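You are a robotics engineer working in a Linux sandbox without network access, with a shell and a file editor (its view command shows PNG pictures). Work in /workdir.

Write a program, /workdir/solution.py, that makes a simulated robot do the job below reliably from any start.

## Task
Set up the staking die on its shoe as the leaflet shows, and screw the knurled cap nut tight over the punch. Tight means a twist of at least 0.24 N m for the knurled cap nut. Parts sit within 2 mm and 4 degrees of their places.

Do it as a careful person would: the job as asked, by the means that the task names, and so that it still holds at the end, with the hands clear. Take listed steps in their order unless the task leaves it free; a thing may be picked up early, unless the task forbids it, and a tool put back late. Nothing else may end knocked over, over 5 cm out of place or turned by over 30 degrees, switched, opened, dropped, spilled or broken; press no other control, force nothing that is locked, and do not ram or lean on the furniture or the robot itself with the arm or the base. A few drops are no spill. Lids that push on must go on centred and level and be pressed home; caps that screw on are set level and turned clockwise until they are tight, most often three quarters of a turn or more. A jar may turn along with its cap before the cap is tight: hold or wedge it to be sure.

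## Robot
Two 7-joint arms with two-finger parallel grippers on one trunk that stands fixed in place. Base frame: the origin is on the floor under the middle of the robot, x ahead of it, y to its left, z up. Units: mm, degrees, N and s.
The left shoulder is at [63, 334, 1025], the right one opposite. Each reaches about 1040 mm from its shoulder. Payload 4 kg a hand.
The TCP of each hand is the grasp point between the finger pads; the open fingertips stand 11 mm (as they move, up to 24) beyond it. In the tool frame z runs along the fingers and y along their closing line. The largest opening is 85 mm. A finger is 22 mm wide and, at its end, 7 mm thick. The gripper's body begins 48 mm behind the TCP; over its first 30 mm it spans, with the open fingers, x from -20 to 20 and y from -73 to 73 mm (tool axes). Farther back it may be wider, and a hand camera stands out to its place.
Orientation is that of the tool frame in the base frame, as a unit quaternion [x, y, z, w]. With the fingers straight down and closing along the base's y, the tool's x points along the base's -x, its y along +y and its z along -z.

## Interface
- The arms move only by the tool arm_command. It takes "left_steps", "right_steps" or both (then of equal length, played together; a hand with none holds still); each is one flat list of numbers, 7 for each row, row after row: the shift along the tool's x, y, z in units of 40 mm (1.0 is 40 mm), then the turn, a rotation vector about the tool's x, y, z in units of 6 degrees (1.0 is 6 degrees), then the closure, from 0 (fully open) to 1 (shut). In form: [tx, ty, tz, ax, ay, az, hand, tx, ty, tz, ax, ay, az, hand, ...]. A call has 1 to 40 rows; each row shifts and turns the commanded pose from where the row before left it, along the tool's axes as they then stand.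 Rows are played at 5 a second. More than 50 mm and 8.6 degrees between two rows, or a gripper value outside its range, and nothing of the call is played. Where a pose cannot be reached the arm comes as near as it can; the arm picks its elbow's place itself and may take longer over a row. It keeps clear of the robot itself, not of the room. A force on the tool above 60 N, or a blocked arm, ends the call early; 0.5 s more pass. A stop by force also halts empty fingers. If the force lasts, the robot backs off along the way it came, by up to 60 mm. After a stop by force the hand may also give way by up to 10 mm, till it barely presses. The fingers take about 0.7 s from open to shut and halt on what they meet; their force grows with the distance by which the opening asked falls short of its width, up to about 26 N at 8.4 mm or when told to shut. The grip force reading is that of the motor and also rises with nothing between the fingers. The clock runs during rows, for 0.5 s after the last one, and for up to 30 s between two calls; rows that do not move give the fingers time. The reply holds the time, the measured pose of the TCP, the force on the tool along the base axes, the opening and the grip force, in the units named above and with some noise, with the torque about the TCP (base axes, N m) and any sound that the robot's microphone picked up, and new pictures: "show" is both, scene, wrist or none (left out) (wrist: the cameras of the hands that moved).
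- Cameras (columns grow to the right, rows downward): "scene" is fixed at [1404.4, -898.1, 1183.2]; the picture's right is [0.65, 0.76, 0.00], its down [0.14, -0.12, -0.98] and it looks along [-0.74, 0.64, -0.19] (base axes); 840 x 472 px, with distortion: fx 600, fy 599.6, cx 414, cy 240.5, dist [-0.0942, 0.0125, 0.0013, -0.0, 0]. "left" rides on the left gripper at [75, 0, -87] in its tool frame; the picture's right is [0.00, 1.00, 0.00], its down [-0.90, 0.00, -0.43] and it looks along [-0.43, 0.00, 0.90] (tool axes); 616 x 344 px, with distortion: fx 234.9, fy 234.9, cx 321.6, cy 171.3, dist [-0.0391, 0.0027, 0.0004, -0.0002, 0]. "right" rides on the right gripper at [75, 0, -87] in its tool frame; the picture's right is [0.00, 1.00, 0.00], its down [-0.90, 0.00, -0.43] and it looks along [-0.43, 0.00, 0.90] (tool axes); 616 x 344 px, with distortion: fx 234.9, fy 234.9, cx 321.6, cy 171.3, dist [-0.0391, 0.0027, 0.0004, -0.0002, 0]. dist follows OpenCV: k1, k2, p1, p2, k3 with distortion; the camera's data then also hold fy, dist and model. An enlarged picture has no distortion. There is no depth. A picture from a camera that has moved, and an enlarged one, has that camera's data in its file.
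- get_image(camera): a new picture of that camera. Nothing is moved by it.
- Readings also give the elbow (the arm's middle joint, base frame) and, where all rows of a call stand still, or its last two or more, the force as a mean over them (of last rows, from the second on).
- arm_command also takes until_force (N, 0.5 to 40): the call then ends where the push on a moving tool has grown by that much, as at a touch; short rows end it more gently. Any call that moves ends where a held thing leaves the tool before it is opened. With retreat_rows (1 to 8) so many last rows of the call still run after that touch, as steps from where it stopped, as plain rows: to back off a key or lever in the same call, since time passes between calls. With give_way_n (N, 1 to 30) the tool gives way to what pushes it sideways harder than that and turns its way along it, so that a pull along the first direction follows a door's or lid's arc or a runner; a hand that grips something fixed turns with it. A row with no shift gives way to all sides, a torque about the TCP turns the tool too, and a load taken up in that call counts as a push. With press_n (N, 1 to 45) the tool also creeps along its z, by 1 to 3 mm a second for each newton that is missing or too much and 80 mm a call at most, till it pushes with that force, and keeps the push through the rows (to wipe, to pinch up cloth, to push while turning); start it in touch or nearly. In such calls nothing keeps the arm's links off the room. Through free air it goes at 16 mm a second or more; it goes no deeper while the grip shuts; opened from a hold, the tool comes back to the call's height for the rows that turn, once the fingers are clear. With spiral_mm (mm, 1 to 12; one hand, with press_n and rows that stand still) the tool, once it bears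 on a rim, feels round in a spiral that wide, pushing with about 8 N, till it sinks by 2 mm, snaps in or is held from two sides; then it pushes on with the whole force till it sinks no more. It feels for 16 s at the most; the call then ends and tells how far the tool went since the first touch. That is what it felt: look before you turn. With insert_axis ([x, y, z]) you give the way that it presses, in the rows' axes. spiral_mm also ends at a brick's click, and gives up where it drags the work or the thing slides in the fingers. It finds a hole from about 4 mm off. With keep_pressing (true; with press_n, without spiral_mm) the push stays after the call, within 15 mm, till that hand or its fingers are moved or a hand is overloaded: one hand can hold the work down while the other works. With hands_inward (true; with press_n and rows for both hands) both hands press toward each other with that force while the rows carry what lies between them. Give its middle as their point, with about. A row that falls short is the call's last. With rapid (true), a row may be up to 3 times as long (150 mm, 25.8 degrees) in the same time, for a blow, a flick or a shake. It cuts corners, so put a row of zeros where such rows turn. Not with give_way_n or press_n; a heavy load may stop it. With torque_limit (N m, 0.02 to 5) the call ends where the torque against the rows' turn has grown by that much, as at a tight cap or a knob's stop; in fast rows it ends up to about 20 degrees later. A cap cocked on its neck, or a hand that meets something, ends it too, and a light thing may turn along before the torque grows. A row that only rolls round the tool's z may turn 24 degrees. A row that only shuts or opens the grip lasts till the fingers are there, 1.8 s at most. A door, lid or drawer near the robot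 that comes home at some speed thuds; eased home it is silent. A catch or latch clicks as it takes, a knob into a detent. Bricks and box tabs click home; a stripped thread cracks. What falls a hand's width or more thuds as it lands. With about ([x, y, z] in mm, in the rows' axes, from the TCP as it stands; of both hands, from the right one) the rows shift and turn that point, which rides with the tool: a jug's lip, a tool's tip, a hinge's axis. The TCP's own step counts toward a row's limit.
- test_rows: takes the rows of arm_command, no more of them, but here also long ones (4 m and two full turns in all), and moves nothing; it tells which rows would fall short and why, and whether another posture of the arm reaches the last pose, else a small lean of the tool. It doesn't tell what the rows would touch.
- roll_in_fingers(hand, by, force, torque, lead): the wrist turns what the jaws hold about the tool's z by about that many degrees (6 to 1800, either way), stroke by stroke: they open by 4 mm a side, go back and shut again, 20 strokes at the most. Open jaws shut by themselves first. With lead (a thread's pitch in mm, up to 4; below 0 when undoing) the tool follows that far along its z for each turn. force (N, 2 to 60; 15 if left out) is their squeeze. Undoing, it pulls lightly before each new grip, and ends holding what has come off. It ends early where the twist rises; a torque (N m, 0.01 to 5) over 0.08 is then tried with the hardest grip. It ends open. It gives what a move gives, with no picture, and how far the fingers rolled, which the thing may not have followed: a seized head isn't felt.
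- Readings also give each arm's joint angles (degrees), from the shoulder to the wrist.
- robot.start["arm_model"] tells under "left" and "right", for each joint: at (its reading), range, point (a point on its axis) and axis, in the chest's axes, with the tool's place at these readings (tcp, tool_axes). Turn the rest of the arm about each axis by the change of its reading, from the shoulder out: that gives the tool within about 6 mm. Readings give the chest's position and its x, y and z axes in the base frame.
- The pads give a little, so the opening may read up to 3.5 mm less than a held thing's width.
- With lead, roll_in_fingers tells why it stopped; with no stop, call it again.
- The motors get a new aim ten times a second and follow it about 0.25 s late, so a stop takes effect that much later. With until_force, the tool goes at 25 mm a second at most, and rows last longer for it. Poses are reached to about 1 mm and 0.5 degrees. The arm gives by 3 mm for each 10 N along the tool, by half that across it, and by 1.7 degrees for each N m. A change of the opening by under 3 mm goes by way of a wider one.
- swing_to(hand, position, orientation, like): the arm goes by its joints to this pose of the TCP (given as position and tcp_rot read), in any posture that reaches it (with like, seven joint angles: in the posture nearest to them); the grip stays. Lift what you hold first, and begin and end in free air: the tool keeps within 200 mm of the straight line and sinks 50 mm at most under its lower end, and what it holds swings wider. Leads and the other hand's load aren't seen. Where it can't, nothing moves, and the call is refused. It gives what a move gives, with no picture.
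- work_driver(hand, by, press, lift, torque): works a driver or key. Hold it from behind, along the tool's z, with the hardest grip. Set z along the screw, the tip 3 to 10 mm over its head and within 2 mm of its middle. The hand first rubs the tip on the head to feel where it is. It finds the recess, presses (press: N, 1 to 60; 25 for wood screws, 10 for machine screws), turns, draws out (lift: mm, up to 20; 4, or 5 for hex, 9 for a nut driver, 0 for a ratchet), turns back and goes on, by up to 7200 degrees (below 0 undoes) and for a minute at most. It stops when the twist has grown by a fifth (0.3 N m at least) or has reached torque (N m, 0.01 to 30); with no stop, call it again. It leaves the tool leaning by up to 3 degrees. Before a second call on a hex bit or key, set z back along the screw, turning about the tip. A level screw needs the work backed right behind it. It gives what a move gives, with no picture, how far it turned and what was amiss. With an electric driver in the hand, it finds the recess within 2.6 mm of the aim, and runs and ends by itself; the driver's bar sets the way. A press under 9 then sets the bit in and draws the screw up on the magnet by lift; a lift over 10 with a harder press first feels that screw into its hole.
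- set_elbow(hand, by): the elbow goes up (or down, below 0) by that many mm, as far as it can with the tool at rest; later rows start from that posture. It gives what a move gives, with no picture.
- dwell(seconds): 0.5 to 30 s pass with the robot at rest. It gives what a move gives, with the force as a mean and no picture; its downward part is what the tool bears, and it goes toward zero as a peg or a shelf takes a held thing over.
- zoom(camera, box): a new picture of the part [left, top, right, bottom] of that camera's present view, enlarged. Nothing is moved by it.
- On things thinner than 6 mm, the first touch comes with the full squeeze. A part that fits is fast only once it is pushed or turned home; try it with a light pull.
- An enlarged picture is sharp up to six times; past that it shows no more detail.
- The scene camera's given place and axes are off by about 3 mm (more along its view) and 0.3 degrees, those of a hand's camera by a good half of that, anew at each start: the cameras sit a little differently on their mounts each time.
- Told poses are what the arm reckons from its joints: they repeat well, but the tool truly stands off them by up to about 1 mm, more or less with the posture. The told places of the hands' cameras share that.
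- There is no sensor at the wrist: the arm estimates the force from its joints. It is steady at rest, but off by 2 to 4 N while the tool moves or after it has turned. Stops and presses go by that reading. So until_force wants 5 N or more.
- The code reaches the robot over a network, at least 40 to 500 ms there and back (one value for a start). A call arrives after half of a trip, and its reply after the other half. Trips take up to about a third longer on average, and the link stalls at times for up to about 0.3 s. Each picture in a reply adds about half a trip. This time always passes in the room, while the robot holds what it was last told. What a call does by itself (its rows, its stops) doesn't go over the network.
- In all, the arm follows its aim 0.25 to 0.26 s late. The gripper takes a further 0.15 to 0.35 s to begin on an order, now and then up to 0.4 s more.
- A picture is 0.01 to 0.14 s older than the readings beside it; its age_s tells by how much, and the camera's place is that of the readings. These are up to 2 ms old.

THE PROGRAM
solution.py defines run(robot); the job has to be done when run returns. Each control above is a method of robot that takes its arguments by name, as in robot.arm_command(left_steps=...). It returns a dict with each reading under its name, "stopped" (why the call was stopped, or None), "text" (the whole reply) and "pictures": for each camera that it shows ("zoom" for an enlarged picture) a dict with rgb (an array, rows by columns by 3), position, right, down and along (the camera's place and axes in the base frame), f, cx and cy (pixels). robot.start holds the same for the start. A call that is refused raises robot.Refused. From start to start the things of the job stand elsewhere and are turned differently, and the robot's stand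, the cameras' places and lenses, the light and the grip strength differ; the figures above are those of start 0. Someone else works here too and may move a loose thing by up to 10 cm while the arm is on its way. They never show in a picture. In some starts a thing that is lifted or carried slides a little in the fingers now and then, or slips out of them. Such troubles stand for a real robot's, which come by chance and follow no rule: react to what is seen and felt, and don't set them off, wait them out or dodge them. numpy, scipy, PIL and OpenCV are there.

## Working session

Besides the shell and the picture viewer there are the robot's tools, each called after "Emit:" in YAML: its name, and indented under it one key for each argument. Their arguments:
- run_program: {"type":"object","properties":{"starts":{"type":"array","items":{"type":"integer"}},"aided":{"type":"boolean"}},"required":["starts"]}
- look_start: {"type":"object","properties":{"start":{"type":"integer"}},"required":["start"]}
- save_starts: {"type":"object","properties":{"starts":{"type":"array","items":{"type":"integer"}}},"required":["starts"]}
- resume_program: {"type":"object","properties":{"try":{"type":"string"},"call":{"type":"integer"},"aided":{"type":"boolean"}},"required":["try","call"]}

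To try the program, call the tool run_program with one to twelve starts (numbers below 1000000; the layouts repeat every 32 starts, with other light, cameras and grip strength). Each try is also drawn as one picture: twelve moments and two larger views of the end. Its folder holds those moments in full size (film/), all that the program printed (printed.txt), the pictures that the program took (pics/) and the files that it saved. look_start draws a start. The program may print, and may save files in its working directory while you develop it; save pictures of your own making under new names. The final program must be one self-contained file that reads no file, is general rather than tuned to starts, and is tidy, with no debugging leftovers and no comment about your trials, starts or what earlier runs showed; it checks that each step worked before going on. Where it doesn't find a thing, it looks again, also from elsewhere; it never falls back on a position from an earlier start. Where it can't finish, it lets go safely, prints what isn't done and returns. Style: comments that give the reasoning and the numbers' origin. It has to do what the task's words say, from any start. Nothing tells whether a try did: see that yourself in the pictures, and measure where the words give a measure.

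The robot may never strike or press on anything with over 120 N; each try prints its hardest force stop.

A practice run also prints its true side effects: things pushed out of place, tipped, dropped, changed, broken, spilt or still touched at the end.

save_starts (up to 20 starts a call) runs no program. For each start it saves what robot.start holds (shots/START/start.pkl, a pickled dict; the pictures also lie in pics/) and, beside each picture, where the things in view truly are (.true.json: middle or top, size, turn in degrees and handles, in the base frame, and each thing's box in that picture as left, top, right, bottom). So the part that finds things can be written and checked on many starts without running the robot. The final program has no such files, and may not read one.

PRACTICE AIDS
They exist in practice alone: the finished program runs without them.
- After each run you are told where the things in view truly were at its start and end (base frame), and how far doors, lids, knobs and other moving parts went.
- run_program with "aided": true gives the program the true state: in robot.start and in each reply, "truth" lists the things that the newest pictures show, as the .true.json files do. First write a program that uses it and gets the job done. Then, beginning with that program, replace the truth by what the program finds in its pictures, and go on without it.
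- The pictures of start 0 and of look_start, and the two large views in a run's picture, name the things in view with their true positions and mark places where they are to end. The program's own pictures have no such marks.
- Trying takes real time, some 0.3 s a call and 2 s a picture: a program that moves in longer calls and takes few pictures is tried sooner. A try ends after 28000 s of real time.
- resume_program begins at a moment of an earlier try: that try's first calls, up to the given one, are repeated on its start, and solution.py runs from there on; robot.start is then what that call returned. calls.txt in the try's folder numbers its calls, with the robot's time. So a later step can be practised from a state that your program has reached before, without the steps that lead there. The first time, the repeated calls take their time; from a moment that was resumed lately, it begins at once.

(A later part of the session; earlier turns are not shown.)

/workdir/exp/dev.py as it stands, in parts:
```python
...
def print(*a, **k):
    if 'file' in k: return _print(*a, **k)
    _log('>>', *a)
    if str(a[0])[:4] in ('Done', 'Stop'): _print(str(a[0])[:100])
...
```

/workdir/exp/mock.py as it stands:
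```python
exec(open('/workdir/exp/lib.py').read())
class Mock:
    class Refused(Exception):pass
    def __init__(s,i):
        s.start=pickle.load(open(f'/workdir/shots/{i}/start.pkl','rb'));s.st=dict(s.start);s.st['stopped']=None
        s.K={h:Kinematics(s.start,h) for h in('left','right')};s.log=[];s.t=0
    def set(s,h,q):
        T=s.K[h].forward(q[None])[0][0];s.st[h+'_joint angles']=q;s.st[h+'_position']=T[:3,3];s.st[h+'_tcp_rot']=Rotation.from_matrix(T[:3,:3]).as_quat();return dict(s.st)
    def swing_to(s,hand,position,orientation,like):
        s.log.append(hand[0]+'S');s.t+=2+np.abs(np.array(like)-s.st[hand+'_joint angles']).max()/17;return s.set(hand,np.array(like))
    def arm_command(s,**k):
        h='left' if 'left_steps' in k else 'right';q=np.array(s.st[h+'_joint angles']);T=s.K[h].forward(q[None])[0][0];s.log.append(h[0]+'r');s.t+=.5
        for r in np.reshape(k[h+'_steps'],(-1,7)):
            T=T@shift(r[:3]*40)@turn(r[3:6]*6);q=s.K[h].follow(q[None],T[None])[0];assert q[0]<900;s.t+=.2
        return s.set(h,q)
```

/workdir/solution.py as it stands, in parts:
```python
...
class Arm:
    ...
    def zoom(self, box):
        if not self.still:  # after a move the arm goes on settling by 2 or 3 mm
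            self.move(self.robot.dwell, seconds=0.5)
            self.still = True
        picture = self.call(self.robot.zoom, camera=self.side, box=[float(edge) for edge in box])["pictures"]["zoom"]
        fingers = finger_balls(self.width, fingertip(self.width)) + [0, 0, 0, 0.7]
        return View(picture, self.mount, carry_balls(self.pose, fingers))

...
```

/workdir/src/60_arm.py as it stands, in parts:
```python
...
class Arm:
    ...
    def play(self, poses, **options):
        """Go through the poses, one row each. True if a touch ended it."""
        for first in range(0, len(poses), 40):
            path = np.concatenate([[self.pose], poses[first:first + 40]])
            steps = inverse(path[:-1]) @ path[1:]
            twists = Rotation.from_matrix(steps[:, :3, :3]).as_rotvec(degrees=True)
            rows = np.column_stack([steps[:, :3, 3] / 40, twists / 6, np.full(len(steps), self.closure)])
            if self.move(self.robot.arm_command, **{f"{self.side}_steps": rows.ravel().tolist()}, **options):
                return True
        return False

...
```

Emit:
run_program:
  starts: [444,445,446,447,448,449,450,451,452,453,454,455]

```text
start 444: the program ran to its end; ended at 1452 s after 760 calls; force stops 0; side effects: die punch on the floor; picture: runs/041_start444/film.png
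truly, at the start (base frame, mm): brass anvil bush middle [505.0, 242.0, 752.0], turned 114.0 degrees; orange nest plate middle [315.0, 33.0, 759.0], turned -3.0 degrees; punch plate middle [350.0, 175.0, 768.0], turned 90.0 degrees; black staking punch middle [410.0, 171.0, 747.0], turned 13.0 degrees; red stop collar middle [526.0, 90.0, 760.0], turned 168.0 degrees; red stop collar middle [450.0, 3.0, 760.0], turned -36.0 degrees; knurled cap nut middle [580.0, 18.0, 752.0], turned 59.0 degrees; leaflet middle [479.0, 473.0, 873.0], turned -2.0 degrees
truly, at the end (base frame, mm): brass anvil bush middle [515.0, 155.0, 760.0], turned 126.0 degrees; orange nest plate middle [515.0, 155.0, 768.0], turned 0.0 degrees; punch plate middle [515.0, 155.0, 814.0], turned 0.0 degrees; black staking punch middle [227.0, -306.0, 7.0], turned 84.0 degrees; red stop collar middle [453.0, 155.0, 780.0], turned 151.0 degrees; red stop collar middle [577.0, 155.0, 780.0], turned 3.0 degrees; knurled cap nut middle [580.0, 18.0, 752.0], turned 59.0 degrees; leaflet middle [479.0, 473.0, 873.0], turned -2.0 degrees
orange nest plate: it slipped out of the fingers; looking again
orange nest plate: it slipped out of the fingers; looking again
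black staking punch: it slipped out of the fingers; looking again
black staking punch: it slipped out of the fingers; looking again
Stopped, as the black staking punch is nowhere to be seen. Not done: black staking punch, knurled cap nut, tightening the cap nut.

start 445: the program ran to its end; ended at 818 s after 444 calls; force stops 0; side effects: none; picture: runs/041_start445/film.png
truly, at the start (base frame, mm): brass anvil bush middle [548.0, -74.0, 752.0], turned -115.0 degrees; orange nest plate middle [414.0, -112.0, 759.0], turned -104.0 degrees; punch plate middle [445.0, 96.0, 765.0], turned -122.0 degrees; black staking punch middle [657.0, -44.0, 747.0], turned -33.0 degrees; red stop collar middle [539.0, -170.0, 760.0], turned -12.0 degrees; red stop collar middle [821.0, -121.0, 760.0], turned -149.0 degrees; knurled cap nut middle [781.0, -34.0, 752.0], turned 50.0 degrees; leaflet middle [631.0, 332.0, 873.0], turned -11.0 degrees
truly, at the end (base frame, mm): brass anvil bush middle [565.0, 55.0, 760.0], turned -118.0 degrees; orange nest plate middle [565.0, 55.0, 768.0], turned 0.0 degrees; punch plate middle [565.0, 55.0, 814.0], turned 180.0 degrees; black staking punch middle [565.0, 55.0, 807.0], turned -170.0 degrees; red stop collar middle [503.0, 55.0, 780.0], turned -5.0 degrees; red stop collar middle [627.0, 55.0, 780.0], turned -143.0 degrees; knurled cap nut middle [565.0, 55.0, 830.0], turned 18.0 degrees
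Done: the die is set up, and the cap nut is home and stands a twist of 0.47 N m.

start 446: the program ran to its end; ended at 990 s after 479 calls; force stops 0; side effects: none; picture: runs/041_start446/film.png
truly, at the start (base frame, mm): brass anvil bush middle [808.0, 81.0, 752.0], turned 134.0 degrees; orange nest plate middle [548.0, -93.0, 748.0], turned 90.0 degrees; punch plate middle [433.0, 34.0, 765.0], turned -102.0 degrees; black staking punch middle [479.0, 166.0, 747.0], turned 58.0 degrees; red stop collar middle [461.0, -119.0, 760.0], turned -166.0 degrees; red stop collar middle [719.0, 207.0, 754.0], turned -179.0 degrees; knurled cap nut middle [574.0, 166.0, 752.0], turned -111.0 degrees; leaflet middle [592.0, 371.0, 873.0], turned 2.0 degrees
truly, at the end (base frame, mm): brass anvil bush middle [565.0, 55.0, 760.0], turned 177.0 degrees; orange nest plate middle [565.0, 55.0, 768.0], turned -180.0 degrees; punch plate middle [565.0, 55.0, 814.0], turned 180.0 degrees; black staking punch middle [565.0, 55.0, 807.0], turned -178.0 degrees; red stop collar middle [503.0, 55.0, 780.0], turned -159.0 degrees; red stop collar middle [627.0, 55.0, 780.0], turned 157.0 degrees; knurled cap nut middle [565.0, 55.0, 830.0], turned -150.0 degrees
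red stop collar: it slipped out of the fingers; looking again
Done: the die is set up, and the cap nut is home and stands a twist of 0.46 N m.

start 447: the program ran to its end; ended at 1029 s after 478 calls; force stops 0; side effects: none; picture: runs/041_start447/film.png
truly, at the start (base frame, mm): brass anvil bush middle [862.0, 120.0, 752.0], turned 13.0 degrees; orange nest plate middle [437.0, -138.0, 757.0], turned 73.0 degrees; punch plate middle [494.0, 126.0, 765.0], turned -139.0 degrees; black staking punch middle [709.0, 179.0, 747.0], turned 133.0 degrees; red stop collar middle [732.0, -148.0, 760.0], turned 29.0 degrees; red stop collar middle [519.0, -91.0, 760.0], turned 4.0 degrees; knurled cap nut middle [593.0, -105.0, 752.0], turned -147.0 degrees; leaflet middle [680.0, 352.0, 873.0], turned 6.0 degrees
truly, at the end (base frame, mm): brass anvil bush middle [615.0, 55.0, 760.0], turned -37.0 degrees; orange nest plate middle [615.0, 56.0, 768.0], turned 180.0 degrees; punch plate middle [615.0, 55.0, 814.0], turned 180.0 degrees; black staking punch middle [615.0, 55.0, 807.0], turned 156.0 degrees; red stop collar middle [677.0, 55.0, 780.0], turned 40.0 degrees; red stop collar middle [553.0, 55.0, 780.0], turned 11.0 degrees; knurled cap nut middle [615.0, 55.0, 830.0], turned -163.0 degrees
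knurled cap nut: it is not where it was; looking again
Done: the die is set up, and the cap nut is home and stands a twist of 0.60 N m.

start 448: the program ran to its end; ended at 854 s after 447 calls; force stops 0; side effects: none; picture: runs/041_start448/film.png
truly, at the start (base frame, mm): brass anvil bush middle [549.0, 258.0, 752.0], turned -163.0 degrees; orange nest plate middle [321.0, -37.0, 755.0], turned -13.0 degrees; punch plate middle [333.0, 151.0, 768.0], turned 45.0 degrees; black staking punch middle [613.0, 55.0, 747.0], turned -178.0 degrees; red stop collar middle [533.0, -15.0, 760.0], turned 144.0 degrees; red stop collar middle [449.0, 228.0, 760.0], turned -69.0 degrees; knurled cap nut middle [441.0, 291.0, 752.0], turned 42.0 degrees; leaflet middle [490.0, 457.0, 873.0], turned 2.0 degrees
truly, at the end (base frame, mm): brass anvil bush middle [515.0, 155.0, 760.0], turned 169.0 degrees; orange nest plate middle [515.0, 155.0, 768.0], turned 0.0 degrees; punch plate middle [515.0, 155.0, 814.0], turned 0.0 degrees; black staking punch middle [515.0, 155.0, 807.0], turned -151.0 degrees; red stop collar middle [577.0, 155.0, 780.0], turned 146.0 degrees; red stop collar middle [453.0, 155.0, 780.0], turned -89.0 degrees; knurled cap nut middle [515.0, 155.0, 830.0], turned -5.0 degrees; leaflet middle [490.0, 457.0, 873.0], turned 2.0 degrees
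Done: the die is set up, and the cap nut is home and stands a twist of 0.36 N m.

start 449: the program ran to its end; ended at 954 s after 432 calls; force stops 0; side effects: none; picture: runs/041_start449/film.png
truly, at the start (base frame, mm): brass anvil bush middle [511.0, -72.0, 752.0], turned 142.0 degrees; orange nest plate middle [342.0, -50.0, 762.0], turned 103.0 degrees; punch plate middle [399.0, 138.0, 764.0], turned 15.0 degrees; black staking punch middle [578.0, -36.0, 747.0], turned -57.0 degrees; red stop collar middle [576.0, 158.0, 760.0], turned 49.0 degrees; red stop collar middle [604.0, -102.0, 760.0], turned -126.0 degrees; knurled cap nut middle [460.0, -129.0, 752.0], turned -11.0 degrees; leaflet middle [549.0, 330.0, 873.0], turned 6.0 degrees
truly, at the end (base frame, mm): brass anvil bush middle [515.0, 55.0, 760.0], turned 150.0 degrees; orange nest plate middle [515.0, 55.0, 768.0], turned -180.0 degrees; punch plate middle [515.0, 55.0, 814.0], turned 0.0 degrees; black staking punch middle [515.0, 55.0, 807.0], turned -163.0 degrees; red stop collar middle [453.0, 55.0, 780.0], turned 50.0 degrees; red stop collar middle [577.0, 55.0, 780.0], turned -124.0 degrees; knurled cap nut middle [515.0, 55.0, 830.0], turned -44.0 degrees
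Done: the die is set up, and the cap nut is home and stands a twist of 0.49 N m.

start 450: the program ran to its end; ended at 984 s after 512 calls; force stops 0; side effects: none; picture: runs/041_start450/film.png
truly, at the start (base frame, mm): brass anvil bush middle [607.0, -132.0, 752.0], turned 133.0 degrees; orange nest plate middle [400.0, -57.0, 757.0], turned 18.0 degrees; punch plate middle [467.0, 82.0, 768.0], turned 49.0 degrees; black staking punch middle [842.0, 25.0, 747.0], turned -20.0 degrees; red stop collar middle [694.0, -33.0, 754.0], turned 91.0 degrees; red stop collar middle [620.0, -80.0, 760.0], turned -167.0 degrees; knurled cap nut middle [508.0, -38.0, 756.0], turned -156.0 degrees; leaflet middle [622.0, 301.0, 873.0], turned 3.0 degrees
truly, at the end (base frame, mm): brass anvil bush middle [615.0, 55.0, 760.0], turned 152.0 degrees; orange nest plate middle [615.0, 55.0, 768.0], turned 0.0 degrees; punch plate middle [615.0, 55.0, 814.0], turned 0.0 degrees; black staking punch middle [615.0, 55.0, 807.0], turned 160.0 degrees; red stop collar middle [553.0, 55.0, 780.0], turned -52.0 degrees; red stop collar middle [677.0, 55.0, 780.0], turned -94.0 degrees; knurled cap nut middle [615.0, 55.0, 830.0], turned 174.0 degrees
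orange nest plate: it slipped out of the fingers; looking again
red stop collar: it has slid too far in the fingers; looking again
Done: the die is set up, and the cap nut is home and stands a twist of 0.35 N m.

start 451: the program ran to its end; ended at 1244 s after 617 calls; force stops 0; side effects: none; picture: runs/041_start451/film.png
truly, at the start (base frame, mm): brass anvil bush middle [547.0, 19.0, 752.0], turned 30.0 degrees; orange nest plate middle [631.0, -31.0, 748.0], turned 161.0 degrees; punch plate middle [508.0, 245.0, 757.0], turned -1.0 degrees; black staking punch middle [791.0, -27.0, 747.0], turned -19.0 degrees; red stop collar middle [631.0, 227.0, 760.0], turned 99.0 degrees; red stop collar middle [800.0, 275.0, 754.0], turned -89.0 degrees; knurled cap nut middle [696.0, 171.0, 766.0], turned -43.0 degrees; leaflet middle [633.0, 401.0, 873.0], turned 3.0 degrees
truly, at the end (base frame, mm): brass anvil bush middle [565.0, 155.0, 760.0], turned 31.0 degrees; orange nest plate middle [565.0, 155.0, 768.0], turned 180.0 degrees; punch plate middle [565.0, 155.0, 814.0], turned 0.0 degrees; black staking punch middle [565.0, 155.0, 807.0], turned 110.0 degrees; red stop collar middle [503.0, 155.0, 780.0], turned 80.0 degrees; red stop collar middle [627.0, 155.0, 780.0], turned -127.0 degrees; knurled cap nut middle [565.0, 155.0, 830.0], turned -97.0 degrees
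orange nest plate: it slipped out of the fingers; looking again
black staking punch: it slipped out of the fingers; looking again
knurled cap nut: it slipped out of the fingers; looking again
knurled cap nut: it was hemmed in and has been pushed aside; looking again
Done: the die is set up, and the cap nut is home and stands a twist of 0.63 N m.

start 452: the program ran to its end; ended at 877 s after 467 calls; force stops 0; side effects: none; picture: runs/041_start452/film.png
truly, at the start (base frame, mm): brass anvil bush middle [680.0, -10.0, 752.0], turned -138.0 degrees; orange nest plate middle [389.0, 57.0, 752.0], turned -78.0 degrees; punch plate middle [532.0, 261.0, 758.0], turned -26.0 degrees; black staking punch middle [566.0, 57.0, 747.0], turned -131.0 degrees; red stop collar middle [655.0, 55.0, 760.0], turned -100.0 degrees; red stop collar middle [857.0, 72.0, 760.0], turned 27.0 degrees; knurled cap nut middle [808.0, -64.0, 758.0], turned 1.0 degrees; leaflet middle [605.0, 436.0, 873.0], turned 2.0 degrees
truly, at the end (base frame, mm): brass anvil bush middle [615.0, 155.0, 760.0], turned -101.0 degrees; orange nest plate middle [615.0, 155.0, 768.0], turned 0.0 degrees; punch plate middle [615.0, 155.0, 814.0], turned 0.0 degrees; black staking punch middle [615.0, 155.0, 807.0], turned -165.0 degrees; red stop collar middle [553.0, 155.0, 780.0], turned -105.0 degrees; red stop collar middle [677.0, 155.0, 780.0], turned 64.0 degrees; knurled cap nut middle [615.0, 155.0, 830.0], turned -11.0 degrees
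orange nest plate: it slipped out of the fingers; looking again
Done: the die is set up, and the cap nut is home and stands a twist of 0.67 N m.

start 453: the program ran to its end; ended at 820 s after 446 calls; force stops 0; side effects: none; picture: runs/041_start453/film.png
truly, at the start (base frame, mm): brass anvil bush middle [509.0, -64.0, 752.0], turned 143.0 degrees; orange nest plate middle [617.0, -53.0, 748.0], turned -29.0 degrees; punch plate middle [386.0, 153.0, 760.0], turned -9.0 degrees; black staking punch middle [659.0, 197.0, 747.0], turned 118.0 degrees; red stop collar middle [759.0, 198.0, 760.0], turned 103.0 degrees; red stop collar middle [822.0, 73.0, 760.0], turned -81.0 degrees; knurled cap nut middle [694.0, -164.0, 752.0], turned -48.0 degrees; leaflet middle [550.0, 344.0, 873.0], turned 1.0 degrees
truly, at the end (base frame, mm): brass anvil bush middle [565.0, 55.0, 760.0], turned 156.0 degrees; orange nest plate middle [565.0, 55.0, 768.0], turned 0.0 degrees; punch plate middle [565.0, 55.0, 814.0], turned 0.0 degrees; black staking punch middle [565.0, 55.0, 807.0], turned 71.0 degrees; red stop collar middle [503.0, 55.0, 780.0], turned 35.0 degrees; red stop collar middle [627.0, 55.0, 780.0], turned -38.0 degrees; knurled cap nut middle [565.0, 55.0, 830.0], turned -30.0 degrees
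Done: the die is set up, and the cap nut is home and stands a twist of 0.48 N m.

start 454: the program ran to its end; ended at 922 s after 480 calls; force stops 0; side effects: none; picture: runs/041_start454/film.png
truly, at the start (base frame, mm): brass anvil bush middle [587.0, -12.0, 752.0], turned -92.0 degrees; orange nest plate middle [518.0, -76.0, 748.0], turned 88.0 degrees; punch plate middle [520.0, 164.0, 757.0], turned -160.0 degrees; black staking punch middle [598.0, -93.0, 747.0], turned 79.0 degrees; red stop collar middle [418.0, -19.0, 766.0], turned 78.0 degrees; red stop collar middle [802.0, 13.0, 754.0], turned -90.0 degrees; knurled cap nut middle [791.0, 154.0, 752.0], turned -134.0 degrees; leaflet middle [542.0, 352.0, 873.0], turned -2.0 degrees
truly, at the end (base frame, mm): brass anvil bush middle [565.0, 55.0, 760.0], turned -88.0 degrees; orange nest plate middle [565.0, 55.0, 768.0], turned -180.0 degrees; punch plate middle [565.0, 55.0, 814.0], turned 180.0 degrees; black staking punch middle [565.0, 55.0, 807.0], turned -180.0 degrees; red stop collar middle [503.0, 55.0, 780.0], turned 97.0 degrees; red stop collar middle [627.0, 55.0, 780.0], turned -170.0 degrees; knurled cap nut middle [565.0, 55.0, 830.0], turned -152.0 degrees; leaflet middle [542.0, 352.0, 873.0], turned -2.0 degrees
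brass anvil bush: the fingers did not get hold of it; looking again
Done: the die is set up, and the cap nut is home and stands a twist of 0.45 N m.

start 455: the program ran to its end; ended at 799 s after 442 calls; force stops 0; side effects: none; picture: runs/041_start455/film.png
truly, at the start (base frame, mm): brass anvil bush middle [776.0, -35.0, 753.0], turned 143.0 degrees; orange nest plate middle [380.0, -85.0, 762.0], turned 86.0 degrees; punch plate middle [450.0, 118.0, 762.0], turned -104.0 degrees; black staking punch middle [588.0, -108.0, 747.0], turned 18.0 degrees; red stop collar middle [684.0, -149.0, 760.0], turned -19.0 degrees; red stop collar middle [746.0, 195.0, 760.0], turned -92.0 degrees; knurled cap nut middle [637.0, -38.0, 752.0], turned -143.0 degrees; leaflet middle [582.0, 349.0, 873.0], turned 7.0 degrees
truly, at the end (base frame, mm): brass anvil bush middle [565.0, 55.0, 760.0], turned 120.0 degrees; orange nest plate middle [565.0, 55.0, 768.0], turned -180.0 degrees; punch plate middle [565.0, 55.0, 814.0], turned 180.0 degrees; black staking punch middle [565.0, 55.0, 807.0], turned 175.0 degrees; red stop collar middle [627.0, 55.0, 780.0], turned 1.0 degrees; red stop collar middle [503.0, 55.0, 780.0], turned -150.0 degrees; knurled cap nut middle [565.0, 55.0, 830.0], turned -163.0 degrees
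Done: the die is set up, and the cap nut is home and stands a twist of 0.41 N m.
```

View /workdir/runs/041_start444/film.png

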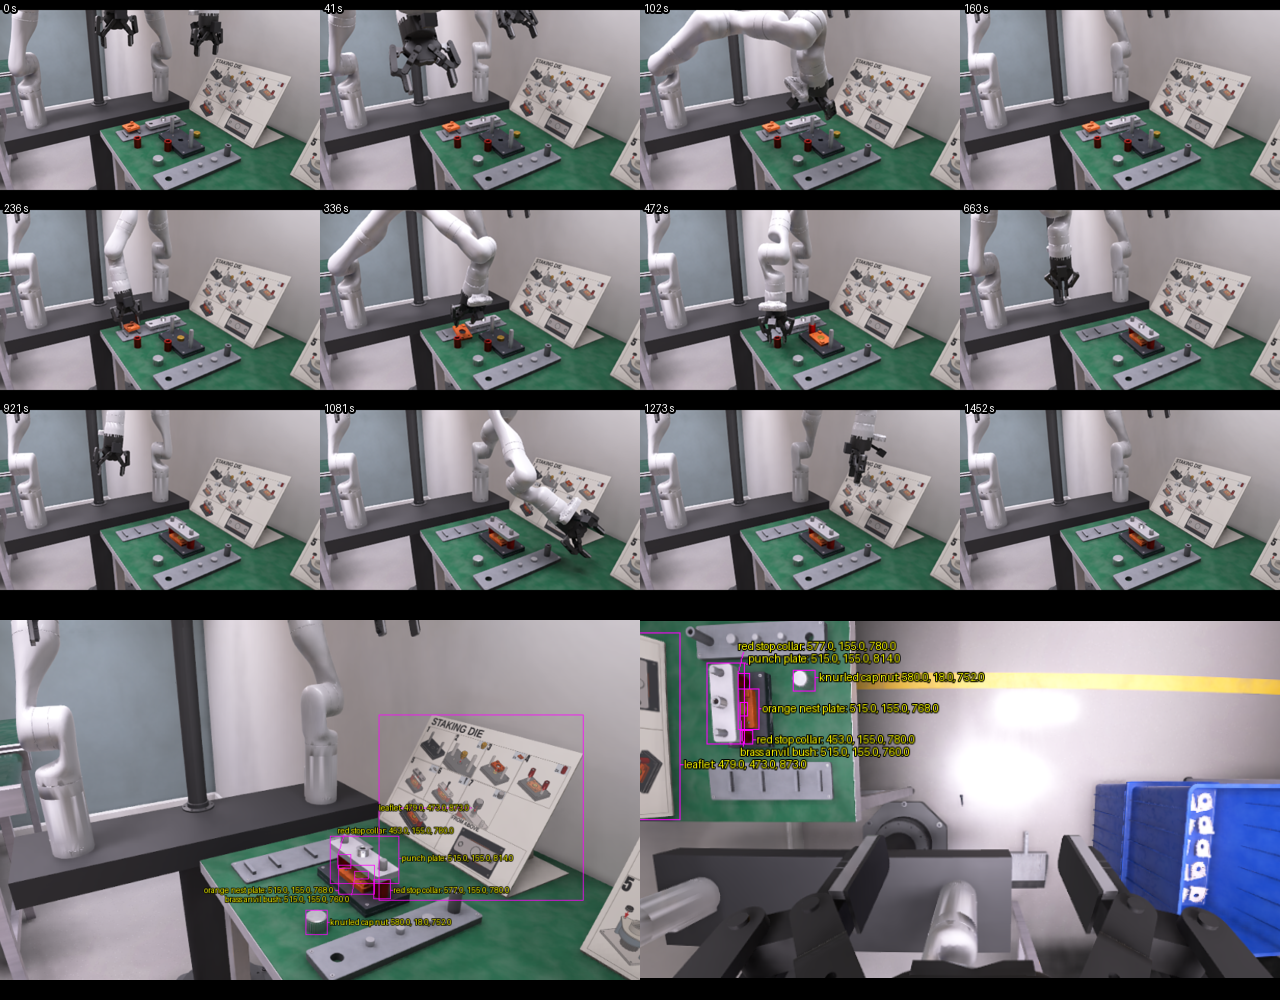

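```bash
cd /workdir; ls runs/041_start444 | head; ls runs/041_start444/pics | wc -l; grep -n -i -E "left the tool|thud" runs/041_start444/calls.txt | cut -c1-260; head -3 runs/041_start444/calls.txt | cut -c1-300; cat exp/dev.py
```

```text
calls.txt
film
film.png
pics
printed.txt
solution.py
588
1 9.6 s swing_to
2 10.8 s dwell
3 10.9 s zoom


# ---- development hooks
import time as _t, pickle as _pk, traceback as _tb
from PIL import Image as _Im
np.set_printoptions(precision=1, suppress=True, linewidth=200)
_S = dict(n=0, t=0, truth={}, t0=_t.time())
def _log(*a): print('%4.0f/%4.0f/%3.0f' % (_S['t'], _t.time() - _S['t0'], _t.process_time()), 'c%d' % _S['n'], *a, flush=True, file=_LOG)
_LOG = open('log.txt', 'w') if __name__ != '__main__' or 1 else None
_print = print
def print(*a, **k):
    if 'file' in k: return _print(*a, **k)
    _log('>>', *a)
    if str(a[0])[:4] in ('Done', 'Stop'): _print(str(a[0])[:100])
def _d(sh, T): return 'none' if T is None else f"{sh.centre(T).round(1)} y{heading(T[:3,0] if abs(T[2,2])>.7 else T[:3,2]):.0f} t{angle(T[:3,2],Z):.1f}"
class _Rob:
    def __init__(s, r): s.r = r; s.start = dict(r.start); s.Refused = r.Refused; s.start['pictures'] = r.start['pictures'] if 'left' in r.start.get('pictures', {}) and 'right' in r.start['pictures'] else {h: r.get_image(camera=h)['pictures'][h] for h in ('left', 'right')}
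    def __getattr__(s, n):
        def f(**k):
            _S['n'] += 1
            try: r = getattr(s.r, n)(**k)
            except s.r.Refused as e:
                _S['n'] -= 1; _log('REFUSED', n, str(e)[:30], [a.joints for a in _S['job'].arms if a.side == k.get('hand')], np.array(k.get('like', 0)), np.array(k.get('position', 0))); raise
            _S['t'] = r.get('time_s', _S['t'])
            if r.get('truth'): _S['truth'] = r['truth']
            h = k.get('hand') or ('left' if 'left_steps' in k else 'right')
            if np.linalg.norm(r.get(h + '_force', 0)) > 15 and n != 'zoom': _log('  FORCE', r[h + '_force'])
            if r.get('stopped'): _log('  stop', r['stopped'][:40], r[h + '_position'], r[h + '_force'])
            x = [l for l in r['text'].split('\n') if n != 'zoom' and not any(w in l for w in ['time_s', '_position', 'tcp_rot', '_force:', '_moment', 'grip_width', 'joint angles', '_elbow', 'chest', 'joints allow', 'stops so far', 'stopped', 'mean'])]
            if x: _log('  says', x)
            return r
        return f
def _draw(tag, sh, T, views, others=()):
    ims = []
    for v in views:
        im = np.ascontiguousarray((255 * (v.rgb / 255.) ** .7).astype('uint8'))
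        if T is not None:
            for u, w in v.project(carry(T, v.edges_of(sh, T, others)[::2, :3])).round().astype(int): cv2.circle(im, (int(u), int(w)), 1, (255, 0, 255), -1)
        ims.append(cv2.resize(im, (616, 346)))
    _Im.fromarray(np.hstack(ims)).save('d%03d_%s.jpg' % (_S['n'], tag), quality=85)
def _tru(sh): return [(t['centre'], t['tilt']) for t in _S['truth'] if t['name'] == sh.name]
def _wrap(cls, name, after=None, before=None):
    f = getattr(cls, name)
    def g(*a, **k):
        if before: before(*a, **k)
        r = f(*a, **k)
        if after: after(r, *a, **k)
        return r
    setattr(cls, name, g)
_V, _F, _REC = [], [], []
def _keep(v, *a):
    _V.append(v); del _V[:-4]; v.no = _S['n']
_wrap(Arm, 'zoom', _keep)
_fit = fit
def fit(*a, **k):
    s = _fit(*a, **k); _F.append(s); return s
def _sh(): 
    r = ' '.join('%.2f/%.0f' % (s.share, s.merit) for s in sorted(_F, key=lambda s: -s.merit)[:2]); _F.clear(); return r
def _rec(kind, e, part, views, **more):
    _REC.append(dict(kind=kind, n=_S['n'], shape=part.shape.name, pose=part.pose, before=_S.get('before'), level=e.bench.level, truth=_tru(part.shape), others=[(t.shape.name, t.pose) for t in e.bench.others(part)],
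                     views=[dict(png=cv2.imencode('.png', v.rgb)[1], f=v.f, centre=v.centre, camera=v.camera, covers=v.covers) for v in views], **more))
def _insp(r, e, part, *a):
    _log('inspect', part.shape.name, r, _d(part.shape, part.pose), _sh(), _tru(part.shape)); _draw('insp', part.shape, part.pose, _V[-4::2], e.bench.others(part)); _rec('inspect', e, part, _V[-4::2], found=r)
def _pre(e, part, *a): _F.clear(); _S['before'] = part.pose
_wrap(Eyes, 'inspect', _insp, _pre)
_wrap(Eyes, 'add', lambda r, e, sh, *a, **k: _log('add', sh.name, _d(sh, r and r.pose), _sh()), lambda *a, **k: _F.clear())
_wrap(Eyes, 'calibrate', lambda r, e, *a: _log('calibrated', e.shoe.pose[:3, 3], heading(e.shoe.pose[:3, 0]).round(2), _sh(), [(a.mount.error[:3, 3], 10 * turn_vector(np.eye(4), a.mount.error)) for a in e.arms]))
def _cl0(e, arm, *a): _F.clear(); _S['held'] = arm.held; _S['before'] = arm.pose @ arm.held
def _cl(r, e, arm, *a):
    p = arm.load; A, B = _S['held'], arm.held
    _log('load', 'shift', p.shape.centre(B) - p.shape.centre(A), 'turn', A[:3, :3] @ turn_vector(A, B), _d(p.shape, p.pose), _sh(), _tru(p.shape)); _draw('load', p.shape, p.pose, _V[-1:]); _rec('load', e, p, _V[-1:], tool=arm.pose, span=arm.span)
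_wrap(Eyes, 'check_load', _cl, _cl0)
_wrap(Job, 'plan', lambda r, j, part, *a: _log('plan', r[0].arm.side, 'cost %.1f w%.0f lean %.0f th %.0f' % (r[0].cost, r[0].width, angle(r[0].tool[:3, 2], -Z), angle(r[0].tool[:3, 2], -part.pose[:3, 2])), 'STATION ' + _d(part.shape, r[1].pose) if r[1] else ''))
_wrap(Job, 'nudge', None, lambda j, p: _log('NUDGE', p.shape.name))
_wrap(Arm, 'take', lambda r, a, part, *x: _log('took', a.width, 'last look', _sh()))
_wrap(Arm, 'creep', lambda r, a, *x, **k: r > 2.2 and _log('creep short %.1f' % r, a.force))
_wrap(Eyes, 'drift', lambda r, e, *a: len(_F) > _S['nf'] and _log('drift', SHOE.centre(r @ e.shoe.pose) - e.shoe.centre, turn_vector(np.eye(4), r), '%.2f/%.0f' % _F.pop()[1:]), lambda *a: _S.update(nf=len(_F)))
def _ny(w):
    w.arm.robot.zoom(camera=w.arm.side, box=[200, 150, 420, 344]); return [t['yaw'] for t in _S['truth'] if 'nut' in t['name']]
_wrap(Wrench, 'screw_on', lambda r, w: _log('twist %.2f' % r, w.arm.side, [(a - b + 180) % 360 - 180 for a, b in zip(_S['ny'], _ny(w))]), lambda w: _S.update(ny=_ny(w)))
_wrap(Wrench, 'moments', lambda r, w, n: _log('moments', (100 * np.reshape(r, (-1, 3)).mean(1)).round().astype(int)))
_SH = {s.name: s for s in [SHOE, LEAFLET, PEG_RACK, RIB_RACK, PLATE, NEST, COLLAR, BUSH, NUT, PUNCH]}
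def _job(r, j, *a): _S['job'] = j
_wrap(Job, '__init__', _job)
def _snap(*a):
    import gzip
    j = _S['job']; b = {k: v for k, v in j.bench.__dict__.items() if k != 'cells'}
    b['inland'] = b['inland'].astype('float16'); b['clutter'] = [(h, d.astype('float16')) for h, d in b['clutter']]
    T = j.bench.things; b['things'] = [(t.shape.name, t.pose) for t in T]; b['lost_at'] = {s.name: p for s, p in b['lost_at'].items()}
    with gzip.open('snap%03d.gz' % _S['n'], 'wb', 1) as f: _pk.dump((b, T.index(j.eyes.shoe), [T.index(t) for t in j.settled], [(a.mount.error, a.closure, a.joints) for a in j.arms]), f)
_wrap(Eyes, 'locate', None, _snap); _wrap(Job, 'tighten', None, _snap); _wrap(Job, 'plan', None, _snap)
def _restore(j, path):
    import gzip
    b, shoe, settled, arms = _pk.load(gzip.open(path))
    T = b['things'] = [Thing(_SH[n], p) for n, p in b['things']]; b['lost_at'] = {_SH[n]: p for n, p in b['lost_at'].items()}
    j.bench.__dict__.update(b); j.eyes.shoe = T[shoe]; j.settled[:] = [T[i] for i in settled]
    j.bench.inland = j.bench.inland.astype(float); j.bench.clutter = [(h, d.astype(float)) for h, d in j.bench.clutter]
    for a, (m, c, q) in zip(j.arms, arms): a.mount.error, a.closure = m, c
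    return [q for m, c, q in arms]
_ROWS = []
_play = Arm.play
def _pl(a, poses, **k):
    q, T = a.joints, a.pose
    try: return _play(a, poses, **k)
    finally: _ROWS.append((_S['n'], a.side, q, T, np.array(poses), a.joints, a.pose))
Arm.play = _pl
def _resume(path):
    def survey(e, *a): _restore(_S['job'], path)
    Eyes.survey = survey; inst = Job.install
    Job.install = lambda j, step: None if len(j.settled) > [s is step for s in STEPS].index(True) else inst(j, step)
_run = run
def run(robot):
    try: _run(_Rob(robot))
    except Exception as e:
        _log(_tb.format_exc()); _print('CRASH', repr(e))
    finally:
        _log('end'); _pk.dump(_REC, open('rec.pkl', 'wb')); _pk.dump(({k: v for k, v in robot.start.items() if k != 'pictures'}, _ROWS), open('rows.pkl', 'wb'))
```

```bash
cd /workdir && awk '$2>585 && $2<690' runs/041_start444/calls.txt | tr '\n' ';' | sed 's/ s / /g; s/arm_command/rows/g'; echo; ls runs/041_start444/film; ls runs/041_start444/pics | grep -v json | sed -n '125,165p' | tr '\n' ' '
```

```text
295 597.0 swing_to;296 598.0 rows;297 599.5 rows;298 600.6 dwell;299 600.8 zoom;300 604.9 rows;301 607.0 rows;302 608.9 rows;303 610.6 rows;304 618.3 swing_to;305 620.0 rows;306 622.1 rows;307 624.0 rows;308 625.1 dwell;309 625.2 zoom;310 628.1 swing_to;311 629.3 dwell;312 629.4 zoom;313 633.2 rows;314 634.4 dwell;315 634.5 zoom;316 634.8 zoom;317 639.0 swing_to;318 640.1 dwell;319 640.3 zoom;320 640.5 zoom;321 647.9 swing_to;322 650.0 rows;323 651.1 dwell;324 651.2 zoom;325 655.1 rows;326 656.7 rows;327 658.8 rows;328 661.1 rows;329 662.5 rows;330 664.3 rows;331 666.4 rows;332 667.5 dwell;333 667.6 zoom;334 670.2 swing_to;335 671.3 dwell;336 671.5 zoom;337 675.7 rows;338 676.8 dwell;339 676.9 zoom;340 677.2 zoom;341 681.3 rows;342 682.5 dwell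;343 682.7 zoom;344 683.0 zoom;
00_0s.png
01_41s.png
02_102s.png
03_160s.png
04_236s.png
05_336s.png
06_472s.png
07_663s.png
08_921s.png
09_1081s.png
10_1273s.png
11_1452s.png
408_zoom.png 409_zoom.png 412_zoom.png 413_zoom.png 416_zoom.png 417_zoom.png 423_zoom.png 424_zoom.png 427_zoom.png 428_zoom.png 432_zoom.png 435_zoom.png 438_zoom.png 439_zoom.png 442_zoom.png 443_zoom.png 447_zoom.png 450_zoom.png 453_zoom.png 454_zoom.png 457_zoom.png 458_zoom.png 461_zoom.png 464_zoom.png 469_zoom.png 470_zoom.png 474_zoom.png 475_zoom.png 478_zoom.png 481_zoom.png 484_zoom.png 485_zoom.png 488_zoom.png 489_zoom.png 492_zoom.png 496_zoom.png 499_zoom.png 500_zoom.png 503_zoom.png 504_zoom.png 507_zoom.png 
```

```bash
cd /workdir && cat > exp/peek.py <<'EOF'
from PIL import Image
def run(robot):
    s = robot.start
    for h in ('left', 'right'):
        print(h, s[h + '_position'], s[h + '_tcp_rot'], s[h + '_grip_width'], s[h + '_joint angles'])
    print(s.get('stopped'), [l for l in s['text'].split('\n') if 'heard' in l])
    r = robot.zoom(camera='scene', box=[220, 200, 620, 425])
    Image.fromarray(r['pictures']['zoom']['rgb']).save('peek.png')
    print([(t['name'], t['centre'], t['tilt']) for t in r.get('truth', []) if 'staking' in t['name']])
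EOF
cp exp/peek.py solution.py; ls runs/041_start444/pics | head -4
```

```text
000_left.json
000_left.png
000_right.json
000_right.png
```

Emit:
resume_program:
  try: "041_start444"
  call: 328
  aided: true

```text
start 444: the program ran to its end; ended at 661 s after 1 calls; force stops 0; side effects: die punch on the floor; picture: runs/042_start444/film.png
truly, at the start (base frame, mm): brass anvil bush middle [505.0, 242.0, 752.0], turned 114.0 degrees; orange nest plate middle [315.0, 33.0, 759.0], turned -3.0 degrees; punch plate middle [350.0, 175.0, 768.0], turned 90.0 degrees; black staking punch middle [410.0, 171.0, 747.0], turned 13.0 degrees; red stop collar middle [526.0, 90.0, 760.0], turned 168.0 degrees; red stop collar middle [450.0, 3.0, 760.0], turned -36.0 degrees; knurled cap nut middle [580.0, 18.0, 752.0], turned 59.0 degrees; leaflet middle [479.0, 473.0, 873.0], turned -2.0 degrees
truly, at the end (base frame, mm): brass anvil bush middle [515.0, 155.0, 760.0], turned 126.0 degrees; orange nest plate middle [515.0, 155.0, 768.0], turned 0.0 degrees; punch plate middle [515.0, 155.0, 814.0], turned 0.0 degrees; black staking punch middle [228.0, -306.0, 8.0], turned 92.0 degrees; red stop collar middle [453.0, 155.0, 780.0], turned 151.0 degrees; red stop collar middle [577.0, 155.0, 780.0], turned 3.0 degrees; knurled cap nut middle [580.0, 18.0, 752.0], turned 59.0 degrees; leaflet middle [479.0, 473.0, 873.0], turned -2.0 degrees
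left [320.1, 369.9, 1209.9] [0.985, 0.001, 0.174, 0.002] 84.8 [-14.3, -20.2, 0.5, 95.3, -5.0, 85.4, 14.2]
right [323.1, -74.8, 935.9] [0.12, 0.99, 0.014, -0.079] 0.0 [36.9, 18.9, -1.0, 106.4, -8.3, 60.3, 132.8]
stopped in row 5 (right hand): the held thing left the tool; the commanded pose is now the measured one ['heard: thud']
[('black staking punch', [232.0, -305.0, 14.0], 99)]
```

Emit:
resume_program:
  try: "041_start444"
  call: 329
  aided: true

```text
start 444: the program ran to its end; ended at 663 s after 1 calls; force stops 0; side effects: die punch on the floor; picture: runs/043_start444/film.png
truly, at the start (base frame, mm): brass anvil bush middle [505.0, 242.0, 752.0], turned 114.0 degrees; orange nest plate middle [315.0, 33.0, 759.0], turned -3.0 degrees; punch plate middle [350.0, 175.0, 768.0], turned 90.0 degrees; black staking punch middle [410.0, 171.0, 747.0], turned 13.0 degrees; red stop collar middle [526.0, 90.0, 760.0], turned 168.0 degrees; red stop collar middle [450.0, 3.0, 760.0], turned -36.0 degrees; knurled cap nut middle [580.0, 18.0, 752.0], turned 59.0 degrees; leaflet middle [479.0, 473.0, 873.0], turned -2.0 degrees
truly, at the end (base frame, mm): brass anvil bush middle [515.0, 155.0, 760.0], turned 126.0 degrees; orange nest plate middle [515.0, 155.0, 768.0], turned 0.0 degrees; punch plate middle [515.0, 155.0, 814.0], turned 0.0 degrees; black staking punch middle [227.0, -306.0, 7.0], turned 84.0 degrees; red stop collar middle [453.0, 155.0, 780.0], turned 151.0 degrees; red stop collar middle [577.0, 155.0, 780.0], turned 3.0 degrees; knurled cap nut middle [580.0, 18.0, 752.0], turned 59.0 degrees; leaflet middle [479.0, 473.0, 873.0], turned -2.0 degrees
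left [320.1, 370.1, 1209.9] [0.985, 0.001, 0.174, 0.001] 84.8 [-14.4, -20.2, 0.5, 95.3, -5.0, 85.4, 14.3]
right [323.2, -74.7, 935.7] [0.12, 0.99, 0.014, -0.079] 8.0 [36.9, 19.0, -1.0, 106.3, -8.3, 60.3, 132.8]
None []
[('black staking punch', [227.0, -306.0, 7.0], 84)]
```

Emit:
resume_program:
  try: "041_start444"
  call: 327
  aided: true

```text
start 444: the program ran to its end; ended at 659 s after 1 calls; force stops 0; side effects: die punch is still touched; picture: runs/044_start444/film.png
truly, at the start (base frame, mm): brass anvil bush middle [505.0, 242.0, 752.0], turned 114.0 degrees; orange nest plate middle [315.0, 33.0, 759.0], turned -3.0 degrees; punch plate middle [350.0, 175.0, 768.0], turned 90.0 degrees; black staking punch middle [410.0, 171.0, 747.0], turned 13.0 degrees; red stop collar middle [526.0, 90.0, 760.0], turned 168.0 degrees; red stop collar middle [450.0, 3.0, 760.0], turned -36.0 degrees; knurled cap nut middle [580.0, 18.0, 752.0], turned 59.0 degrees; leaflet middle [479.0, 473.0, 873.0], turned -2.0 degrees
truly, at the end (base frame, mm): brass anvil bush middle [515.0, 155.0, 760.0], turned 126.0 degrees; orange nest plate middle [515.0, 155.0, 768.0], turned 0.0 degrees; punch plate middle [515.0, 155.0, 814.0], turned 0.0 degrees; black staking punch middle [369.0, 6.0, 782.0], turned -101.0 degrees; red stop collar middle [453.0, 155.0, 780.0], turned 151.0 degrees; red stop collar middle [577.0, 155.0, 780.0], turned 3.0 degrees; knurled cap nut middle [580.0, 18.0, 752.0], turned 59.0 degrees; leaflet middle [479.0, 473.0, 873.0], turned -2.0 degrees
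left [320.1, 370.0, 1209.9] [0.985, 0.001, 0.174, 0.001] 84.8 [-14.4, -20.2, 0.5, 95.3, -5.0, 85.4, 14.3]
right [398.6, -2.3, 804.5] [0.12, 0.989, 0.01, -0.081] 18.0 [38.3, 42.2, -1.1, 94.0, -8.8, 49.8, 133.1]
None []
[('black staking punch', [369.0, 6.0, 783.0], 84)]
```

```bash
cd /workdir && cp final_v1.py solution.py && cat exp/rp.py; ls runs/040_start438/*.gz | tr '\n' ' '; nproc; ls runs | cut -c1-3 | uniq | tr '\n' ' '
```

```text
exec(open('/workdir/exp/mock.py').read())
import gzip,re
SH={s.name:s for s in [SHOE,LEAFLET,PEG_RACK,RIB_RACK,PLATE,NEST,COLLAR,BUSH,NUT,PUNCH]}
class Run:
    def __init__(s,name):
        s.d=d='/workdir/runs/'+name;s.name=name
        calls=[int(l.split()[0]) for l in open(d+'/calls.txt') if l.split()[-1]=='zoom']
        s.files=dict(zip(calls,sorted(glob.glob(d+'/pics/*_zoom.json'),key=lambda f:int(f.split('/')[-1].split('_')[0]))))
        s.start,s.rows=pickle.load(open(d+'/rows.pkl','rb'));s.mounts={h:Mount() for h in('left','right')}
        s.snaps={int(f.split('snap')[1][:-3]):f for f in glob.glob(d+'/snap*')}
        b,shoe,_,arms=pickle.load(gzip.open(s.snaps[min(s.snaps)]));s.shoe=b['things'][shoe][1];s.err=[a[0] for a in arms]
        for m,e in zip(s.mounts.values(),s.err):m.error=e
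        s.rec=pickle.load(open(d+'/rec.pkl','rb'));s.side={};s.calls=calls
        s.told={n:told_pose(json.load(open(f))) for n,f in s.files.items()}
        for n in calls[:16]:s.side[n]='left' if s.told[n][1,3]>0 else 'right'
        for i,n in enumerate(calls[16:22]):s.side[n]='left' if i<3 else 'right'
        for r in s.rec:
            for v in r['views']:
                for n,T in s.told.items():
                    for h,e in zip(s.mounts,s.err):
                        if abs(n-r['n'])<14 and np.abs(T@e-v['camera'])[:3,3].max()<.35 and n not in s.side:s.side[n]=h
            del r['views']
        x,y=s.shoe[:2,3];yaw=round(heading(s.shoe[:3,0])/45)*45
        s.true=shift([579.6,-7,740] if yaw%90 else [round((x-15)/50)*50+15,round((y-5)/50)*50+5,740])@turn(Z,yaw)
    def view(s,n,width=85):
        p=json.load(open(s.files[n]));p['rgb']=np.array(Image.open(s.files[n][:-4]+'png').convert('RGB'))
        return View(p,s.mounts[s.side[n]],carry_balls(s.told[n]@inverse(CAMERA),finger_balls(width,fingertip(width))+[0,0,0,.7]))
    def before(s,n,k):return [c for c in s.calls if c<=n][-k:]
    def job(s,n):
        r=Mock.__new__(Mock);r.start=dict(s.start);r.st=dict(s.start);r.st['stopped']=None;r.K={h:Kinematics(s.start,h) for h in s.mounts};r.log=[];r.t=0
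        j=Job(r);b,shoe,settled,arms=pickle.load(gzip.open(s.snaps[n]))
        T=b['things']=[Thing(SH[n],p) for n,p in b['things']];b['lost_at']={SH[n]:p for n,p in b['lost_at'].items()}
        j.bench.__dict__.update(b);j.eyes.shoe=T[shoe];j.settled[:]=[T[i] for i in settled]
        j.bench.inland=j.bench.inland.astype(float);j.bench.clutter=[(h,d.astype(float)) for h,d in j.bench.clutter]
        for a,(m,c,q) in zip(j.arms,arms):a.mount.error=m;a.note(r.set(a.side,q))
        return j
def runs(pat):return [Run(d.split('/')[-1]) for d in sorted(glob.glob('/workdir/runs/'+pat+'*')) if glob.glob(d+'/snap*')]
runs/040_start438/snap057.gz runs/040_start438/snap065.gz runs/040_start438/snap081.gz runs/040_start438/snap090.gz runs/040_start438/snap100.gz runs/040_start438/snap107.gz runs/040_start438/snap130.gz runs/040_start438/snap139.gz runs/040_start438/snap163.gz runs/040_start438/snap180.gz runs/040_start438/snap191.gz runs/040_start438/snap199.gz runs/040_start438/snap207.gz runs/040_start438/snap230.gz runs/040_start438/snap245.gz runs/040_start438/snap254.gz runs/040_start438/snap262.gz runs/040_start438/snap278.gz runs/040_start438/snap287.gz runs/040_start438/snap295.gz runs/040_start438/snap306.gz runs/040_start438/snap321.gz runs/040_start438/snap339.gz runs/040_start438/snap348.gz runs/040_start438/snap356.gz runs/040_start438/snap374.gz runs/040_start438/snap384.gz runs/040_start438/snap393.gz runs/040_start438/snap410.gz runs/040_start438/snap419.gz runs/040_start438/snap552.gz 2
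002 004 005 006 007 008 009 010 011 012 013 014 015 016 017 018 019 020 021 022 023 024 025 026 027 028 029 030 031 032 033 034 035 036 037 038 039 040 041 042 043 044 
```

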